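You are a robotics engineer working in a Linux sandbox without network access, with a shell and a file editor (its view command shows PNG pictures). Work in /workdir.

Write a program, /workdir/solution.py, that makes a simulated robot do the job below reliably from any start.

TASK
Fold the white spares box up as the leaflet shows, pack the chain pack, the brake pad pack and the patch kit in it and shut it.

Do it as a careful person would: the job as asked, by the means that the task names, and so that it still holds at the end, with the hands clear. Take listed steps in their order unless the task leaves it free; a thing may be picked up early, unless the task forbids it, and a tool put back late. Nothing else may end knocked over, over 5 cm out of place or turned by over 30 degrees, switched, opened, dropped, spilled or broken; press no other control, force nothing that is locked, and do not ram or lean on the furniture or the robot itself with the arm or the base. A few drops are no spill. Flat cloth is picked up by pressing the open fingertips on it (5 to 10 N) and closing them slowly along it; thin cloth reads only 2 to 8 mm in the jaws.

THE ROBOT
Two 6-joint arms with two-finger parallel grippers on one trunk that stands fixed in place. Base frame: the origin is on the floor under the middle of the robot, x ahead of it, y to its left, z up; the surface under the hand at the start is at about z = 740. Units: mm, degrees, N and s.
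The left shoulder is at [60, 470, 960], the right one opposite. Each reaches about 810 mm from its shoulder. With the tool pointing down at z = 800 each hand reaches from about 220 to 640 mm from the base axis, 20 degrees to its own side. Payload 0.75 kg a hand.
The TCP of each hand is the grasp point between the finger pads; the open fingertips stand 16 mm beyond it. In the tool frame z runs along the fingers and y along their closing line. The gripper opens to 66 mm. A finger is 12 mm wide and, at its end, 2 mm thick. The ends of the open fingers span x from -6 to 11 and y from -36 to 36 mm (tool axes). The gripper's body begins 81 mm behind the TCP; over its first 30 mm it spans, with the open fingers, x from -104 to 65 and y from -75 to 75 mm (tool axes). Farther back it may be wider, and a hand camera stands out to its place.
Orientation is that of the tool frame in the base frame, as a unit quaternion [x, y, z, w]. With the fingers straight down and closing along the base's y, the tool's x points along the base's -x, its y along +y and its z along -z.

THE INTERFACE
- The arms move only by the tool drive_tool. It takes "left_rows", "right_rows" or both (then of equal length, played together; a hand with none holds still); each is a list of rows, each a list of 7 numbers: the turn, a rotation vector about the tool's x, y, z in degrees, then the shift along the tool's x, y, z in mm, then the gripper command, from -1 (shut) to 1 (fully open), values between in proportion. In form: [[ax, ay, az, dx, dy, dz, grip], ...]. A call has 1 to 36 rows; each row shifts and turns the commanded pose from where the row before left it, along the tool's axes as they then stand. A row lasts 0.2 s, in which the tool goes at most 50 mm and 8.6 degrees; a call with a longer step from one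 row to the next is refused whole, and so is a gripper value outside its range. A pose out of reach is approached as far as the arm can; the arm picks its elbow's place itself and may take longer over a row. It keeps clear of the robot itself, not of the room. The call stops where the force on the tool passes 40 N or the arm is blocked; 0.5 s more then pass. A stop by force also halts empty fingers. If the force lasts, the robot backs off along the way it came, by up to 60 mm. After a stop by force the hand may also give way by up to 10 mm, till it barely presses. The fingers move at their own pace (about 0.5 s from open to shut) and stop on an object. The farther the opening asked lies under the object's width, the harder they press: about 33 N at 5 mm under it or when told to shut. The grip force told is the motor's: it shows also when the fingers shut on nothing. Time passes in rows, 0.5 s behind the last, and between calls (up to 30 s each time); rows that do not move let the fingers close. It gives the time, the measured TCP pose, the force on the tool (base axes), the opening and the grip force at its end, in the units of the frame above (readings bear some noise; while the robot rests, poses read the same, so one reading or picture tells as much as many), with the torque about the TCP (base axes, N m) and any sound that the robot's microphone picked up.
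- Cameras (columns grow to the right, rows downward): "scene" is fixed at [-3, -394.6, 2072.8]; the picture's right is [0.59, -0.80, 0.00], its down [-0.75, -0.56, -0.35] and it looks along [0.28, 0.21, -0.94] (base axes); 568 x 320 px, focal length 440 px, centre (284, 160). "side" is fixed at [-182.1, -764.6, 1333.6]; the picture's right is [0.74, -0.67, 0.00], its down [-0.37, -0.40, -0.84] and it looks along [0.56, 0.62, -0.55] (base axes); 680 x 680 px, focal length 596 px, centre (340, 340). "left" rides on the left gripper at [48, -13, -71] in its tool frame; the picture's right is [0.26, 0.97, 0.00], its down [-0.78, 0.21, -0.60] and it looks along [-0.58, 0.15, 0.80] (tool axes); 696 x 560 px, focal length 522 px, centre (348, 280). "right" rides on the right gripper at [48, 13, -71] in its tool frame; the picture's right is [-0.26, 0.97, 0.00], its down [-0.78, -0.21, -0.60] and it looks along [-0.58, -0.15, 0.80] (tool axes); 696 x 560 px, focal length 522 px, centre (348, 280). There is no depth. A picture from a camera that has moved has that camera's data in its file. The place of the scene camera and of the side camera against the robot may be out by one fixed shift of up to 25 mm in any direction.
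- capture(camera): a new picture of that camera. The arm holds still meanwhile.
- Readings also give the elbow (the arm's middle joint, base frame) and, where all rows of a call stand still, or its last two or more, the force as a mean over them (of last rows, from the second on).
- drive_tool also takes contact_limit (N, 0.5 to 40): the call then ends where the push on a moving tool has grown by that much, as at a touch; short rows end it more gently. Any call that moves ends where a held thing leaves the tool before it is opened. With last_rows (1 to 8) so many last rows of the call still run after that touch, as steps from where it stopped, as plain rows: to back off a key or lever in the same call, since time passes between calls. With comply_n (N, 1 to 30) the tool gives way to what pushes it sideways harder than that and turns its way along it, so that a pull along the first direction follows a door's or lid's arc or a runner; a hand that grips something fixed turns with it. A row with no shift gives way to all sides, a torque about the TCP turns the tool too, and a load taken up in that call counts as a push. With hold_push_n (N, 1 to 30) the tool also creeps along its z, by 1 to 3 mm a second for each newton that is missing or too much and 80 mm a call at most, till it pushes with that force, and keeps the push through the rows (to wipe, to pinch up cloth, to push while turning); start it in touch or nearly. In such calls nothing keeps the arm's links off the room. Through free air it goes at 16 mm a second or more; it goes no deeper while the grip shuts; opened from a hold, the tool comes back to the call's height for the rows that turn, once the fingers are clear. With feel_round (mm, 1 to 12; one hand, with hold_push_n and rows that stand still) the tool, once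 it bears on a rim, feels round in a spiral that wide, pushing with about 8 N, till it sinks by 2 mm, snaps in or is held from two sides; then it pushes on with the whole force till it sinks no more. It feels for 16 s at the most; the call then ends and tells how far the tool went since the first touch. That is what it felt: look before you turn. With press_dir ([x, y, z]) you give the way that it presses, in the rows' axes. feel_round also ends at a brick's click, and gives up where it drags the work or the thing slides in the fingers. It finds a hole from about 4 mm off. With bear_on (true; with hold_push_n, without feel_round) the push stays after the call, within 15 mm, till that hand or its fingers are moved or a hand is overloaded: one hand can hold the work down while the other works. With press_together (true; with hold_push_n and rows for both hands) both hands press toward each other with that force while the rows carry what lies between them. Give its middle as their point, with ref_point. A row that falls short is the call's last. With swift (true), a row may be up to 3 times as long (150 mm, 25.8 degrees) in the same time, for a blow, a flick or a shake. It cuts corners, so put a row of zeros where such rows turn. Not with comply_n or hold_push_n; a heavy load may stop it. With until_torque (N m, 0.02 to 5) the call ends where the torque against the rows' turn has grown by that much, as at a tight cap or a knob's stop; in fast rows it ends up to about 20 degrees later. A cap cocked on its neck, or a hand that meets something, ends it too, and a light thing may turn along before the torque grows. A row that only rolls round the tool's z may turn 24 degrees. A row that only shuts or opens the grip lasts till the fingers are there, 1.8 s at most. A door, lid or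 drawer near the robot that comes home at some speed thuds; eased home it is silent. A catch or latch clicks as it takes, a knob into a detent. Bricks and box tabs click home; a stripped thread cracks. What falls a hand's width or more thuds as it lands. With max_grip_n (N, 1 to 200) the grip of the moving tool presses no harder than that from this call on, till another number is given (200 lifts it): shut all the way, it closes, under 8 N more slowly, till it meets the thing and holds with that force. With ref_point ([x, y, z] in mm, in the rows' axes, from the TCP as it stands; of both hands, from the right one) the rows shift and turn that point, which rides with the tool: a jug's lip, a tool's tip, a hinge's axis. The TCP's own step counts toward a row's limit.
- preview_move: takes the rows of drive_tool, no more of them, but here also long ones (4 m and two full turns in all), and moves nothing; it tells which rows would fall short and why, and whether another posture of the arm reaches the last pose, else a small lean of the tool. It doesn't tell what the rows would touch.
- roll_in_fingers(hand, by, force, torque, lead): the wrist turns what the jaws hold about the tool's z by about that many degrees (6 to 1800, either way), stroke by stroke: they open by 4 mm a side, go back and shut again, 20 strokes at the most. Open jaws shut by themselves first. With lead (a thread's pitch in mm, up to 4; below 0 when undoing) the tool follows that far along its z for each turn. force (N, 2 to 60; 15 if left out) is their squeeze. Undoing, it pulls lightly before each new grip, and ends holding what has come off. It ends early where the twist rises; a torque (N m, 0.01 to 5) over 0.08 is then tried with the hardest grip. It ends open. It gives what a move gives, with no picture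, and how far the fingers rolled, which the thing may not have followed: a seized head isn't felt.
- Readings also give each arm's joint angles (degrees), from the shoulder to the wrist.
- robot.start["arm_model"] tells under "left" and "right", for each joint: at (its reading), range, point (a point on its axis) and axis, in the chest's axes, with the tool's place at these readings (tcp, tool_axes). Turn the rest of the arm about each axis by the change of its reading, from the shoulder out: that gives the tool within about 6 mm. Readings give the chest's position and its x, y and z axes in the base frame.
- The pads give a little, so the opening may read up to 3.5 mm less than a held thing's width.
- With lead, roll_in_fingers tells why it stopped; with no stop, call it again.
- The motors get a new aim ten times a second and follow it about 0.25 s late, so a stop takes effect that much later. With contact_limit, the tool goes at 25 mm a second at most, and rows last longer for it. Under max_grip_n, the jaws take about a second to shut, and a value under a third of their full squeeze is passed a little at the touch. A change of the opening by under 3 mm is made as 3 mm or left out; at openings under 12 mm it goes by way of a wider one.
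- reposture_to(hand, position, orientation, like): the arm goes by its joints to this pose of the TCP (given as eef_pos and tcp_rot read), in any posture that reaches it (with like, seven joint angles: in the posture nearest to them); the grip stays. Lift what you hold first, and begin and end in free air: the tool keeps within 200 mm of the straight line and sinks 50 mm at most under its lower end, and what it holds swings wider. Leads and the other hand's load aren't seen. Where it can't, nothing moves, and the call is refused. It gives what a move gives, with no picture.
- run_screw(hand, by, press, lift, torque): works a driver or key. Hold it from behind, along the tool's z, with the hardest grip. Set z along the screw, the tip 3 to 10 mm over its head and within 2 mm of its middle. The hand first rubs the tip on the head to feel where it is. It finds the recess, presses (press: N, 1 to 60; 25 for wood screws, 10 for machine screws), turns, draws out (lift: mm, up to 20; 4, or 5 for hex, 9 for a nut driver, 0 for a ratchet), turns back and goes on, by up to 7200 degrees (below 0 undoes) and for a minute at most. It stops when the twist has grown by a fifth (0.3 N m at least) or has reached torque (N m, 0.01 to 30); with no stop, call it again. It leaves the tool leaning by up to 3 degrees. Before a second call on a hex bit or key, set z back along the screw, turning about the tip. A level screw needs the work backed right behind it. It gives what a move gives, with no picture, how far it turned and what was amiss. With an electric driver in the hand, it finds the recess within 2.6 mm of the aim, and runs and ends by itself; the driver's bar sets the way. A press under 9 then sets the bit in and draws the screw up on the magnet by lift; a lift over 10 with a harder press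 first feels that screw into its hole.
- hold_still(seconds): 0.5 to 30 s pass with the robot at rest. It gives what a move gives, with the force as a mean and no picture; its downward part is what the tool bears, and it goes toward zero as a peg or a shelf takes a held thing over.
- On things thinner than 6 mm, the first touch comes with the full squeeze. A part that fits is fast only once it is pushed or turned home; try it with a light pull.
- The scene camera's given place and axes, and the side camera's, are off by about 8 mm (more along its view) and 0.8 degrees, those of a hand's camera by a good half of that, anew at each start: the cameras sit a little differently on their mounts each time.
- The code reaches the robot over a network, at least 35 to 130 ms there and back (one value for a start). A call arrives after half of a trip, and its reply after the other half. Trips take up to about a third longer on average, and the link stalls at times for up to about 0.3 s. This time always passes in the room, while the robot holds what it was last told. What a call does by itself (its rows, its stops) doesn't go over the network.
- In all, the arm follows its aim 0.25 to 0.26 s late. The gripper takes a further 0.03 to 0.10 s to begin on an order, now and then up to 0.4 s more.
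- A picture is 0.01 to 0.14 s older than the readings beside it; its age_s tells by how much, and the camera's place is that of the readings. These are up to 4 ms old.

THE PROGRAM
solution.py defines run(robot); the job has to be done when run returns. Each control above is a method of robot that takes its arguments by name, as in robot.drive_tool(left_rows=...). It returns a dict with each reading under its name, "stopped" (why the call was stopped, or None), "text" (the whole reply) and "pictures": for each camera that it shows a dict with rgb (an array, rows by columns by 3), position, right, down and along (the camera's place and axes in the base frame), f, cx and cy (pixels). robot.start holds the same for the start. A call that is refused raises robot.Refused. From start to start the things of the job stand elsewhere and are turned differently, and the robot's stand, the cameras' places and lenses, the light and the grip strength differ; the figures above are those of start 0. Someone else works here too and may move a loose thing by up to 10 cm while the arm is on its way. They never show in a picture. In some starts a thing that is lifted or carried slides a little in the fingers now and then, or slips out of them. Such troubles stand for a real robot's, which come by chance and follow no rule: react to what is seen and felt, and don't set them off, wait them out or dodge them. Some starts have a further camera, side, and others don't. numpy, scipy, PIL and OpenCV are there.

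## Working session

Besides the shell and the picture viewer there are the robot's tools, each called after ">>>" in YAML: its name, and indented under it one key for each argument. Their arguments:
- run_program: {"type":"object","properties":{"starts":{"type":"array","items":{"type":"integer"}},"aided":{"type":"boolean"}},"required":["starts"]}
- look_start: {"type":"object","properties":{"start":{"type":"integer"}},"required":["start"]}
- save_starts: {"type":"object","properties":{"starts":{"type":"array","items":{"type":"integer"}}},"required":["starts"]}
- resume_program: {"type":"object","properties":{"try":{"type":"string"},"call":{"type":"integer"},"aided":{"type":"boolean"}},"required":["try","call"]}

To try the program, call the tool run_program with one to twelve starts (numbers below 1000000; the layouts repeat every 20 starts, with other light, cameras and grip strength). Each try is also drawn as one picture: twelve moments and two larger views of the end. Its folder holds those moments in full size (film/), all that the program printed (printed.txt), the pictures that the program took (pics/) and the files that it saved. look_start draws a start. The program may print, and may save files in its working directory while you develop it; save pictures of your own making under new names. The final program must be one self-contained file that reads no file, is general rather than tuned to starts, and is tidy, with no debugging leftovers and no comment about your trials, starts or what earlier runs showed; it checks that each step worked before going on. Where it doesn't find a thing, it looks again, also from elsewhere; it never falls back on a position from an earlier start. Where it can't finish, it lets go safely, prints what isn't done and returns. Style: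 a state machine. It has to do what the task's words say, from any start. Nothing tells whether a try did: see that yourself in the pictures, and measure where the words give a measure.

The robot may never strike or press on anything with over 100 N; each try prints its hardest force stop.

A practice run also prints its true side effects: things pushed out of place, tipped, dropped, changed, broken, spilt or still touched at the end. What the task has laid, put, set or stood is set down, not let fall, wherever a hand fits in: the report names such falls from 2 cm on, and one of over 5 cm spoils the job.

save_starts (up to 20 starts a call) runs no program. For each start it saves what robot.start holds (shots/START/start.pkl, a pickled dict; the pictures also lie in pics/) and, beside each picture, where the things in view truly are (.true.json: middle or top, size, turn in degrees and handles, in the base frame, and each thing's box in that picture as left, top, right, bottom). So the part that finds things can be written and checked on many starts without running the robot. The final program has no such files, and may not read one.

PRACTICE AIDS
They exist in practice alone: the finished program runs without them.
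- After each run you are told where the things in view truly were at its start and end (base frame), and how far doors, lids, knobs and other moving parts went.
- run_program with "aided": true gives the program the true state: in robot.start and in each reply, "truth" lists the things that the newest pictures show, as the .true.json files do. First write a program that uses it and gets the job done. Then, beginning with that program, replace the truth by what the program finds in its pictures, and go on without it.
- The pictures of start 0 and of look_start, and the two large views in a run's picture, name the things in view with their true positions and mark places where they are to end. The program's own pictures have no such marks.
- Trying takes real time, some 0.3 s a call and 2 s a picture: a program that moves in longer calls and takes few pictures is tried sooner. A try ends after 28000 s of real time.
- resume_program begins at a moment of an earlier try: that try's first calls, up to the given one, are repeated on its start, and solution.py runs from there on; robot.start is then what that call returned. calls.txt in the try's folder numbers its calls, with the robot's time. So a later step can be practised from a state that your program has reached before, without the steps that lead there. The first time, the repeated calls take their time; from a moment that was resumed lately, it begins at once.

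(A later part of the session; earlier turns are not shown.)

```bash
cd /workdir/dev; ls -la; wc -l *.py; cat build.sh
```

```text
total 348
drwxr-xr-x 2 agent agent  4096 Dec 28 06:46 .
drwxr-xr-x 9 agent agent  4096 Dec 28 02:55 ..
-rw-r--r-- 1 agent agent  8969 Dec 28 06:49 a_geom.py
-rw-r--r-- 1 agent agent 16416 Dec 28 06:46 b_vision.py
-rw-r--r-- 1 agent agent  4180 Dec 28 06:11 b_wpacks.py
-rw-r--r-- 1 agent agent  1666 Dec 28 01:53 base0.py
-rw-r--r-- 1 agent agent  1408 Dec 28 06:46 bench.py
-rwxr-xr-x 1 agent agent   441 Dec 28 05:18 build.sh
-rw-r--r-- 1 agent agent 10864 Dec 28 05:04 c_motion.py
-rw-r--r-- 1 agent agent   674 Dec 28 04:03 crops.py
-rw-r--r-- 1 agent agent 10511 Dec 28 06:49 d_sight.py
-rw-r--r-- 1 agent agent  6520 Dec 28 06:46 dbg.py
-rw-r--r-- 1 agent agent  1102 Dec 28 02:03 e1.py
-rw-r--r-- 1 agent agent  1309 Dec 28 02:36 e2.py
-rw-r--r-- 1 agent agent  1279 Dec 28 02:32 e3.py
-rw-r--r-- 1 agent agent  1481 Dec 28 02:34 e4.py
-rw-r--r-- 1 agent agent  1290 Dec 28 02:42 e5.py
-rw-r--r-- 1 agent agent  1459 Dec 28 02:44 e6.py
-rw-r--r-- 1 agent agent  1351 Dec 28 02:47 e7.py
-rw-r--r-- 1 agent agent  4259 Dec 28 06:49 e_hinge.py
-rw-r--r-- 1 agent agent 22808 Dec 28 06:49 f_folds.py
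-rw-r--r-- 1 agent agent  4786 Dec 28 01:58 fitblank.py
-rw-r--r-- 1 agent agent  3260 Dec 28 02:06 fitfinger.py
-rw-r--r-- 1 agent agent  5794 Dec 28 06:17 g_pack.py
-rw-r--r-- 1 agent agent  1939 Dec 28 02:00 kin.py
-rw-r--r-- 1 agent agent  4580 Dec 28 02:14 lib1.py
-rw-r--r-- 1 agent agent   646 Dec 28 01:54 mont.py
-rw-r--r-- 1 agent agent 15412 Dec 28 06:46 old_b_vision_c8.py.txt
-rw-r--r-- 1 agent agent  4286 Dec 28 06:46 old_d_sight_c8.py.txt
-rw-r--r-- 1 agent agent 23787 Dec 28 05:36 old_f_folds_c7.py.txt
-rw-r--r-- 1 agent agent  1588 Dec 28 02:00 p_arm.py
-rw-r--r-- 1 agent agent   870 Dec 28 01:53 p_look.py
-rw-r--r-- 1 agent agent  1875 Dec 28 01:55 p_look2.py
-rw-r--r-- 1 agent agent  1804 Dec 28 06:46 replay.py
-rw-r--r-- 1 agent agent   773 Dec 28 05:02 s1.py
-rw-r--r-- 1 agent agent   971 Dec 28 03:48 s2.py
-rw-r--r-- 1 agent agent  1832 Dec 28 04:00 scan.py
-rw-r--r-- 1 agent agent  1038 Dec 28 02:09 t_err.py
-rw-r--r-- 1 agent agent  2093 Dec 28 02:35 t_err2.py
-rw-r--r-- 1 agent agent  1588 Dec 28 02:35 t_err3.py
-rw-r--r-- 1 agent agent   986 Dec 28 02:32 t_kp.py
-rw-r--r-- 1 agent agent   434 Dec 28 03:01 t_kp2.py
-rw-r--r-- 1 agent agent  1095 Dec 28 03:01 t_kp3.py
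-rw-r--r-- 1 agent agent  1508 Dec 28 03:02 t_lag.py
-rw-r--r-- 1 agent agent   838 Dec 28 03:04 t_lag2.py
-rw-r--r-- 1 agent agent   876 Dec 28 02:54 t_start.py
-rw-r--r-- 1 agent agent   902 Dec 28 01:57 util.py
-rw-r--r-- 1 agent agent  2592 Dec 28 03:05 x1.py
-rw-r--r-- 1 agent agent  1289 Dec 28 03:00 x2.py
-rw-r--r-- 1 agent agent  2104 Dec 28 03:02 x3.py
-rw-r--r-- 1 agent agent  3703 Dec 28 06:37 y0.py
-rw-r--r-- 1 agent agent  4128 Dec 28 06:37 y1.py
-rw-r--r-- 1 agent agent  5973 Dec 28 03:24 y2.py
   231 a_geom.py
   307 b_vision.py
    76 b_wpacks.py
    36 base0.py
    19 bench.py
   223 c_motion.py
     9 crops.py
   217 d_sight.py
    99 dbg.py
    20 e1.py
    22 e2.py
    23 e3.py
    19 e4.py
    23 e5.py
    27 e6.py
    22 e7.py
    88 e_hinge.py
   380 f_folds.py
    79 fitblank.py
    53 fitfinger.py
   108 g_pack.py
    32 kin.py
    79 lib1.py
    13 mont.py
    25 p_arm.py
    21 p_look.py
    29 p_look2.py
    25 replay.py
     9 s1.py
    13 s2.py
    33 scan.py
    14 t_err.py
    30 t_err2.py
    23 t_err3.py
    17 t_kp.py
     7 t_kp2.py
    16 t_kp3.py
    21 t_lag.py
    13 t_lag2.py
    13 t_start.py
    17 util.py
    38 x1.py
    19 x2.py
    33 x3.py
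    70 y0.py
    79 y1.py
    89 y2.py
  2859 total
#!/bin/bash
# build.sh extra.py [checkpoint.pkl]
cd /workdir/dev; cat [a-h]_*.py dbg.py $1 > ../solution.py
if [ -n "$2" ]; then python3 - $2 <<'P' >> ../solution.py
import sys,base64,zlib,pickle
d=pickle.load(open('/workdir/runs/'+sys.argv[1],'rb')); d=pickle.dumps(d.get('state',d)); print('CKPT =',base64.b64encode(zlib.compress(d))); print('resume at call',pickle.loads(d)['n'],file=sys.stderr)
P
fi
python3 -m py_compile ../solution.py
```

```bash
cd /workdir/dev; cat a_geom.py; cat c_motion.py
```

```text
"""Folds a roll-end mailer box from its flat blank, packs three spares in it and shuts it."""
import copy
import re

import cv2
import numpy as np
from scipy.ndimage import map_coordinates
from scipy.spatial.transform import Rotation


# ---------------------------------------------------------------- geometry

def vec(*values):
    return np.array(values, float)


EX, EY, EZ = np.eye(3)
BENCH = 740.0


def unit(v):
    v = np.asarray(v, float)
    return v / np.maximum(np.linalg.norm(v, axis=-1, keepdims=True), 1e-9)


def cos(degrees):
    return np.cos(np.radians(degrees))


def sin(degrees):
    return np.sin(np.radians(degrees))


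def wrap(degrees):
    return (degrees + 180) % 360 - 180


def rot(axis, degrees):
    x, y, z = axis
    k = np.array([[0, -z, y], [z, 0, -x], [-y, x, 0]])
    return np.eye(3) + sin(degrees) * k + (1 - cos(degrees)) * k @ k


def from_rotvec(v):
    return rot(unit(v), np.linalg.norm(v))


def to_rotvec(R):
    return Rotation.from_matrix(R).as_rotvec(degrees=True)


def frame(z, y):
    """The tool's axes for fingers that point along z and close along y."""
    z = unit(z)
    y = unit(np.asarray(y, float) - z * np.dot(y, z))
    return np.column_stack([np.cross(y, z), y, z])


DOWN = frame(-EZ, EY)


# ---------------------------------------------------------------- the arms

HANDS = ("left", "right")
MIRROR = {"left": -1, "right": 1}
SHOULDER = {"left": vec(60, 470, 960), "right": vec(60, -470, 960)}
UPPER_ARM, FOREARM, HAND = vec(59.55, 0, 300), 300.0, 199.75
FLANGE_TO_TOOL = np.array([[0, 0, 1], [0, 1, 0], [-1, 0, 0]], float)
JOINT_MIN, JOINT_MAX = vec(-175, -104, 2, -175, -105, -175), vec(175, 70, 178, 175, 126, 175)
TIP = vec(2.5, 0, 16.6)
FULL_GAP = 66.0


def chain(hand, q):
    """The tool's pose, and a point and the axis of each joint."""
    s = MIRROR[hand]
    waist = rot(EZ, s * q[0])
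    upper = waist @ rot(EY, q[1])
    fore = upper @ rot(EY, q[2] - 90)
    rolled = fore @ rot(EX, s * q[3])
    bent = rolled @ rot(EY, q[4])
    elbow = SHOULDER[hand] + upper @ UPPER_ARM
    wrist = elbow + fore[:, 0] * FOREARM
    points = np.array([SHOULDER[hand], SHOULDER[hand], elbow, wrist, wrist, wrist])
    axes = np.array([s * EZ, waist[:, 1], waist[:, 1], s * fore[:, 0], rolled[:, 1], s * bent[:, 0]])
    return wrist + bent[:, 0] * HAND, bent @ rot(EX, s * q[5]) @ FLANGE_TO_TOOL, points, axes


def joints_for(hand, p, R, near=None):
    """The joint angles for a tool pose, with the wrist turned like `near` if given; None out of reach."""
    s = MIRROR[hand]
    flange = R @ FLANGE_TO_TOOL.T
    d = p - flange[:, 0] * HAND - SHOULDER[hand]
    out, reach, upper = np.hypot(d[0], d[1]), np.linalg.norm(d), np.linalg.norm(UPPER_ARM)
    c = (upper ** 2 + reach ** 2 - FOREARM ** 2) / (2 * upper * reach)
    if abs(c) > 1:
        return None
    rise = np.arctan2(d[2], out) + np.arccos(c)
    waist = np.degrees(np.arctan2(d[1], d[0]))
    shoulder = np.degrees(np.arctan2(UPPER_ARM[2], UPPER_ARM[0]) - rise)
    pitch = -np.degrees(np.arctan2(d[2] - upper * np.sin(rise), out - upper * np.cos(rise)))
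    M = (rot(EZ, waist) @ rot(EY, pitch)).T @ flange
    roll, bend, spin = np.degrees([np.arctan2(M[1, 0], -M[2, 0]), np.arccos(np.clip(M[0, 0], -1, 1)),
                                   np.arctan2(M[0, 1], M[0, 2])])
    arm = (s * waist, shoulder, pitch + 90 - shoulder)
    postures = (vec(*arm, s * roll, bend, s * spin), vec(*arm, wrap(s * roll + 180), -bend, wrap(s * spin + 180)))
    q = postures[0] if near is None else min(postures, key=lambda c: abs(wrap(c[3] - near[3])))
    return q if (q >= JOINT_MIN).all() and (q <= JOINT_MAX).all() else None


def jacobian(hand, q):
    """The TCP's shift (mm) and the tool's turn (degrees) for a degree of each joint."""
    p, _, points, axes = chain(hand, q)
    return np.vstack([np.radians(np.cross(axes, p - points)).T, axes.T])


def cuboid(xs, ys, zs):
    return np.array([(x, y, z) for x in xs for y in ys for z in zs], float)


def gripper_parts(hand, gap):
    """Convex parts of a gripper as corner points in its tool frame."""
    tip = cuboid((-2.3, 7.4), (0, 1.6), (16.6,))
    waist = cuboid((-20, 18), (4.7, 22.5), (-32,))
    heel = cuboid((-25, 28), (6, 28), (-42, -73))
    parts = [(np.vstack(ends) + (0, gap / 2, 0)) * (1, side, 1)
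             for side in (-1, 1) for ends in ((tip, waist), (waist, heel))]
    return parts + [cuboid((-26, 22), (-77, 77), (-73, -101)),
                    cuboid((22, 65), MIRROR[hand] * vec(1, 25), (-66, -92)),
                    cuboid((-105, -30), (-25, 25), (-88, -132)),
                    cuboid((-32, 28), (-28, 28), (-101, -225))]


def arm_parts(hand, q):
    """Convex parts of an arm behind its gripper, in the base frame."""
    _, _, points, _ = chain(hand, q)
    ball = np.vstack([np.eye(3), -np.eye(3), cuboid(*[(-0.6, 0.6)] * 3)])
    foot = SHOULDER[hand] - 120 * EZ
    links = ((foot, points[1], 95), (points[1], points[2], 75), (points[2], points[3], 52))
    return [np.vstack([a + radius * ball, b + radius * ball]) for a, b, radius in links]


# ---------------------------------------------------------------- the box
# Box frame: origin under the middle of the base, u across, v toward the rolled front wall, w up.

CARD = 3.0
HALF_U, HALF_V, WALL, RIM = 96.5, 81.5, 53.3, 6.6
EAR_V, FLAP_V = 78.2, -288.0


def symmetric(half):
    return half + [(-u, v) for u, v in reversed(half)]


def make_panels():
    """name: (parent, a point on its crease, the crease's axis, outline in the flat blank)."""
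    panels = {
        "base": (None, (0, 0), EX, symmetric([(96.5, -81.5), (96.5, 81.5)])),
        "front": ("base", (0, 81.5), EX, symmetric([(97.8, 81.5), (97.8, 134.8)])),
        "rim": ("front", (0, 134.8), EX, symmetric([(94.3, 134.8), (94.3, 141.4)])),
        "inner": ("rim", (0, 141.4), EX, symmetric([(94.2, 141.4), (91.4, 193.5), (71, 193.5), (68, 196.4),
                                                    (38, 196.4), (35, 193.5)])),
        "back": ("base", (0, -81.5), -EX, symmetric([(96.5, -134.5), (96.5, -81.5)])),
        "lid": ("back", (0, -134.5), -EX, symmetric([(92.5, -288), (92.5, -134.5)])),
        "flap": ("lid", (0, -288), -EX, symmetric([(76, -334), (88.2, -288)]))}
    wing = [(92.5, -282.3), (137.7, -264.8), (137.7, -191), (125.5, -168), (114.4, -153), (101.4, -143), (92.5, -140)]
    side = [(96.5, -78.2), (150, -78.2), (150, 78.2), (96.5, 78.2)]
    ear = [(99, 78.2), (148.3, 78.2), (148.3, 118.8), (138.2, 139), (99, 139)]
    for name, s in (("far", 1), ("near", -1)):
        def mirrored(outline, t=1):
            return [(s * u, t * v) for u, v in outline][::s * t]
        panels[name + " side"] = ("base", (s * 96.5, 0), -s * EY, mirrored(side))
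        panels[name + " front ear"] = (name + " side", (s * 124, 78.2), EX, mirrored(ear))
        panels[name + " back ear"] = (name + " side", (s * 124, -78.2), -EX, mirrored(ear, -1))
        panels[name + " wing"] = ("lid", (s * 92.5, -211), -s * EY, mirrored(wing))
    return {name: (parent, vec(*point, CARD / 2), axis, np.array(outline, float))
            for name, (parent, point, axis, outline) in panels.items()}


PANELS = make_panels()
CREASES = [name for name in PANELS if name != "base"]
SLOTS = [np.array([(s * 53.3 + du, v) for du, v in ((-18.2, 73.3), (-18.2, 77.6), (18.2, 77.6), (18.2, 73.3))])
         for s in (-1, 1)]


class Box:
    """The box's pose and the angle of each crease."""
    POSE = ["x", "y", "z", "roll", "pitch", "yaw"]

    def __init__(self, **values):
        self.values = {**dict.fromkeys(self.POSE + CREASES, 0.0), "z": BENCH, **values}
        v = self.values
        self.origin = vec(v["x"], v["y"], v["z"])
        self.R = from_rotvec((v["roll"], v["pitch"], 0)) @ rot(EZ, v["yaw"])
        self.u, self.v = self.R[:, 0], self.R[:, 1]
        self.placed = {"base": (self.R, self.origin)}
        for name in CREASES:
            parent, point, axis, _ = PANELS[name]
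            R, t = self.placed[parent]
            turn = rot(axis, v[name])
            self.placed[name] = (R @ turn, R @ (point - turn @ point) + t)

    def __getitem__(self, name):
        return self.values[name]

    def but(self, changes):
        return Box(**{**self.values, **changes})

    def at(self, u, v, w=0.0, panel="base"):
        """Where a point of the flat blank is now."""
        R, t = self.placed[panel]
        return R @ vec(u, v, w) + t

    def crease(self, name):
        parent, point, axis, _ = PANELS[name]
        R, t = self.placed[parent]
        return R @ point + t, R @ axis


def creases_of(name):
    """The two creases of the front wall's rim lie so close together that they are worked as one."""
    return ("rim", "inner") if name == "inner" else (name,)


def bend(box, name):
    return sum(box[crease] for crease in creases_of(name))


def middle_of(box, panel):
    outline = PANELS[panel][3]
    return box.at(*(outline.min(0) + outline.max(0)) / 2, CARD, panel)


# ---------------------------------------------------------------- moving the arms

STIFFNESS = vec(1.6, 4.6, 3.9, 0.8, 1.1, 0.75)              # N m for a degree of each joint
LAG_BAND = vec(0.3, 0.63, 0.47, 0.18, 0.16, 0.3)            # degrees by which friction holds a joint back
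STAND_X, STAND_TOP = 176.0, 848.0                           # the robot's own stand, with a margin
BOARD_Y, PACK_TOP = -15.0, 769.0                            # the packs lie to the left of this
NO_PUSH = np.zeros(3)
GRIPPER_BODY = {hand: np.vstack(gripper_parts(hand, 0)[4:]) for hand in HANDS}


class Setback(Exception):
    """A step went wrong in a way that a new look and a new try may mend."""


class Pose:
    """A gripper pose, given by the place of one fingertip (finger -1 or 1) or of the point between them (0).

    `push` is the force that this point is to exert, `grip` the opening asked for where it isn't `gap`,
    and `pace` the millimetres of a row on the way here.
    """

    def __init__(self, tip, R, gap, finger=0, push=NO_PUSH, grip=None, pace=25.0):
        lever = R @ (TIP + EY * finger * gap / 2)
        self.tcp, self.R, self.gap, self.pace = tip - lever, R, gap, pace
        self.wrench = np.r_[push, np.cross(lever, push)]
        self.grip = gap if grip is None else grip
        self.sudden = grip is not None

    def tip(self, finger=0):
        return self.tcp + self.R @ (TIP + EY * finger * self.gap / 2)

    def shifted(self, shift, pace=25.0):
        return Pose(self.tip() + shift, self.R, self.gap, grip=self.grip if self.sudden else None, pace=pace)

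    def rows_from(self, start):
        turn = np.linalg.norm(to_rotvec(start.R.T @ self.R))
        return max(1, int(np.ceil(max(np.linalg.norm(self.tcp - start.tcp) / self.pace, turn / min(self.pace / 2, 6.5),
                                      np.linalg.norm((self.wrench - start.wrench)[:3]) / 6) - 1e-6)))

    def steps_from(self, start, count):
        turn = to_rotvec(start.R.T @ self.R)
        for t in np.arange(1, count + 1) / count:
            yield (start.tcp + (self.tcp - start.tcp) * t, start.R @ from_rotvec(turn * t),
                   start.wrench + (self.wrench - start.wrench) * t,
                   self.grip if self.sudden or start.sudden else start.grip + (self.grip - start.grip) * t)


def sag(hand, q):
    """The degrees by which each joint has to be asked for more, for the arm's own weight."""
    p, R, points, axes = chain(hand, q)
    weights = ((points[2], 4.9, 2), (points[3], 3.7, 3), (p - 115 * R[:, 2], 4.9, 6))
    return sum(w * (np.cross(at - points, EZ) * axes).sum(1) * (np.arange(6) < joints)
               for at, w, joints in weights) / 1000 / STIFFNESS


class Arm:
    """One arm: what it reads, where it truly is and what it has been told."""

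    def __init__(self, hand, readings):
        self.hand = hand
        self.offset = np.zeros(6)
        self.read(readings)
        self.restart(self.read_pose)

    def read(self, readings):
        hand = self.hand
        self.read_pose = vec(*readings[hand + "_eef_pos"]), Rotation.from_quat(readings[hand + "_tcp_rot"]).as_matrix()
        self.read_q = np.delete(vec(*readings[hand + "_joint angles"]), 2)
        self.gap, self.squeeze = readings[hand + "_finger_gap"], readings[hand + "_grip_force"]
        self.force = vec(*readings[hand + "_wrist_force"])

    def restart(self, told):
        self.told = told
        self.aim, self.lag, self.bias = self.pose(), np.zeros(6), np.zeros(6)

    @property
    def q(self):
        return self.read_q + self.offset

    def pose(self):
        p, R = chain(self.hand, self.q)[:2]
        return Pose(p + R @ TIP, R, self.gap)

    def recalibrate(self, offset):
        """Takes new joint offsets; the pose last aimed at moves with them, since the arm doesn't."""
        (p0, R0), (p1, R1) = (chain(self.hand, self.read_q + o)[:2] for o in (self.offset, offset))
        self.aim.tcp, self.aim.R = self.aim.tcp + p1 - p0, R1 @ R0.T @ self.aim.R
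        self.offset = offset.copy()

    def follow(self, poses, q=None):
        """The joint angles along these poses, or None where the arm can't go through them."""
        path = []
        for start, end in zip(poses[:1] + poses, poses):
            count = 1 + int(np.linalg.norm(to_rotvec(start.R.T @ end.R)) / 6)
            for tcp, R, _, _ in end.steps_from(start, count):
                q = joints_for(self.hand, tcp, R, q)
                if q is None or (path and abs(q - path[-1]).max() > 45):
                    return None
                parts = GRIPPER_BODY[self.hand] @ R.T + tcp
                floor = np.where(parts[:, 0] < STAND_X, STAND_TOP, np.where(parts[:, 1] > BOARD_Y, PACK_TOP + 6, BENCH + 4))
                if (parts[:, 2] < floor).any():
                    return None
                path.append(q)

    def strain(self, poses):
        """How awkward these poses are: the wrist's travel, its nearness to its limits and the arm's stretch."""
        path = self.follow(poses)
        if path is None:
            return np.inf
        return (abs(np.diff(path[:, 3:], axis=0)).sum() / 3 + 8 * max(0, 15 - abs(path[:, 4]).min())
                + 3 * max(0, abs(path[:, [3, 5]]).max() - 150) + 3 * max(0, 45 - path[:, 2].min()))

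    def rows(self, steps):
        """Rows of drive_tool for these steps, allowing for the joints' offsets, friction and give."""
        q, lag, (p, R), rows = self.q, self.lag, self.told, []
        moved = np.zeros(6)
        for tcp, axes, wrench, grip in steps:
            goal = joints_for(self.hand, tcp, axes, q)
            if goal is None:
                raise Setback("a pose is out of reach")
            change = goal - q
            moved = np.where(change * moved > 0, moved, 0) + change
            lag = np.clip(lag + 4 * change, -LAG_BAND, LAG_BAND)
            give = jacobian(self.hand, goal).T @ (wrench * np.repeat((np.degrees(1), 1), 3)) / 1000 / STIFFNESS
            q = goal
            told_q = goal - self.offset + sag(self.hand, goal) + self.bias + lag + give
            to_p, to_R = chain(self.hand, told_q)[:2]
            turn, shift = to_rotvec(R.T @ to_R), R.T @ (to_p - p)
            turn, shift = (a * min(1, most / max(np.linalg.norm(a), 1e-9)) for a, most in ((turn, 8.5), (shift, 49)))
            rows.append([float(a) for a in (*turn, *shift, np.clip(2 * grip / FULL_GAP - 1, -1, 1))])
            p, R = p + R @ shift, R @ from_rotvec(turn)
        return rows, ((p, R), told_q, lag, moved)

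    def settle(self, plan, touching):
        """Notes what was told, and learns from where the arm came to rest in free air."""
        self.told, told_q, self.lag, moved = plan
        if not touching:
            lag = told_q - self.read_q - sag(self.hand, self.q) - self.bias
            surprise = np.where(abs(moved) > 1.0, 0.4 * (lag - self.lag), lag - lag.clip(-LAG_BAND, LAG_BAND))
            bias = np.clip(self.bias + surprise, -1.5, 1.5)
            self.lag, self.bias = np.clip(lag + self.bias - bias, -LAG_BAND, LAG_BAND), bias


class Body:
    """Both arms, and the calls that move them."""

    def __init__(self, robot):
        self.robot = robot
        self.arms = {hand: Arm(hand, robot.start) for hand in HANDS}
        self.heard = ""

    def note(self, reply):
        for arm in self.arms.values():
            arm.read(reply)
        self.heard += " ".join(line for line in reply["text"].split("\n") if re.search("sound|hear|click|thud|microph", line))

    def dwell(self, seconds):
        self.note(self.robot.hold_still(seconds=seconds))

    def anchor(self, hand):
        """Tells an arm in free air to go where it is, so that its command is known."""
        arm = self.arms[hand]
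        p, R = chain(hand, arm.read_q + sag(hand, arm.q))[:2]
        self.note(self.robot.reposture_to(hand=hand, position=p.tolist(), like=np.insert(arm.read_q, 2, 0).tolist(),
                                          orientation=Rotation.from_matrix(R).as_quat().tolist()))
        arm.restart((p, R))

    def play(self, steps, aims, touching, options):
        """Runs the steps in calls of drive_tool. Card that springs out of the fingers ends a call but not the move."""
        while any(steps.values()):
            plans = {hand: self.arms[hand].rows(steps[hand][:36]) for hand in steps}
            reply = self.robot.drive_tool(**{hand + "_rows": rows for hand, (rows, _) in plans.items()}, **options)
            self.note(reply)
            done = 36
            if reply["stopped"] or "out of reach" in reply["text"]:
                for hand in steps:
                    self.arms[hand].restart(self.arms[hand].read_pose)
                slip = re.search(r"row (\d+).*left the tool", reply["stopped"] or "")
                if not slip or not touching:
                    log(reply["text"][:260]) #dev
                    raise Setback(reply["stopped"] or "a pose is out of reach")
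                done = int(slip[1])
                log('(slip)') #dev
            else:
                for hand, (_, plan) in plans.items():
                    self.arms[hand].settle(plan, touching)
            steps = {hand: rest[done:] for hand, rest in steps.items()}
        for hand, aim in aims.items():
            self.arms[hand].aim = copy.copy(aim)

    def together(self, paths, touching=False, **options):
        """Moves the hands straight from pose to pose, in step."""
        steps, aims = {hand: [] for hand in paths}, {hand: self.arms[hand].aim for hand in paths}
        for poses in zip(*paths.values()):
            count = max(pose.rows_from(aims[hand]) for hand, pose in zip(paths, poses))
            for hand, pose in zip(paths, poses):
                steps[hand] += pose.steps_from(aims[hand], count)
                aims[hand] = pose
        self.play(steps, aims, touching, options)

    def move(self, hand, *poses, **options):
        self.together({hand: poses}, **options)

    def work(self, hand, *poses, **options):
        """Moves in touch with something."""
        self.together({hand: poses}, touching=True, **options)

    def travel(self, hand, pose, height):
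        """Goes to a pose by way of a height, turning the joints evenly in between."""
        arm = self.arms[hand]
        start, end = (p.shifted(EZ * max(0, height - p.tip()[2]), 35) for p in (arm.aim, pose))
        q0, q1 = arm.follow([start], arm.q), arm.follow([end])
        if q0 is None or q1 is None:
            raise Setback("a pose is out of reach")
        way = [arm.aim, start]
        for t in np.linspace(0, 1, 2 + int(abs(q1 - q0).max() / 5))[1:]:
            p, R = chain(hand, (q0 + (q1 - q0) * t)[0])[:2]
            tip = p + R @ TIP
            way.append(Pose(np.r_[tip[:2], max(tip[2], height)], R, pose.gap, grip=pose.grip, pace=40))
        self.move(hand, *way[1:], pose)
```

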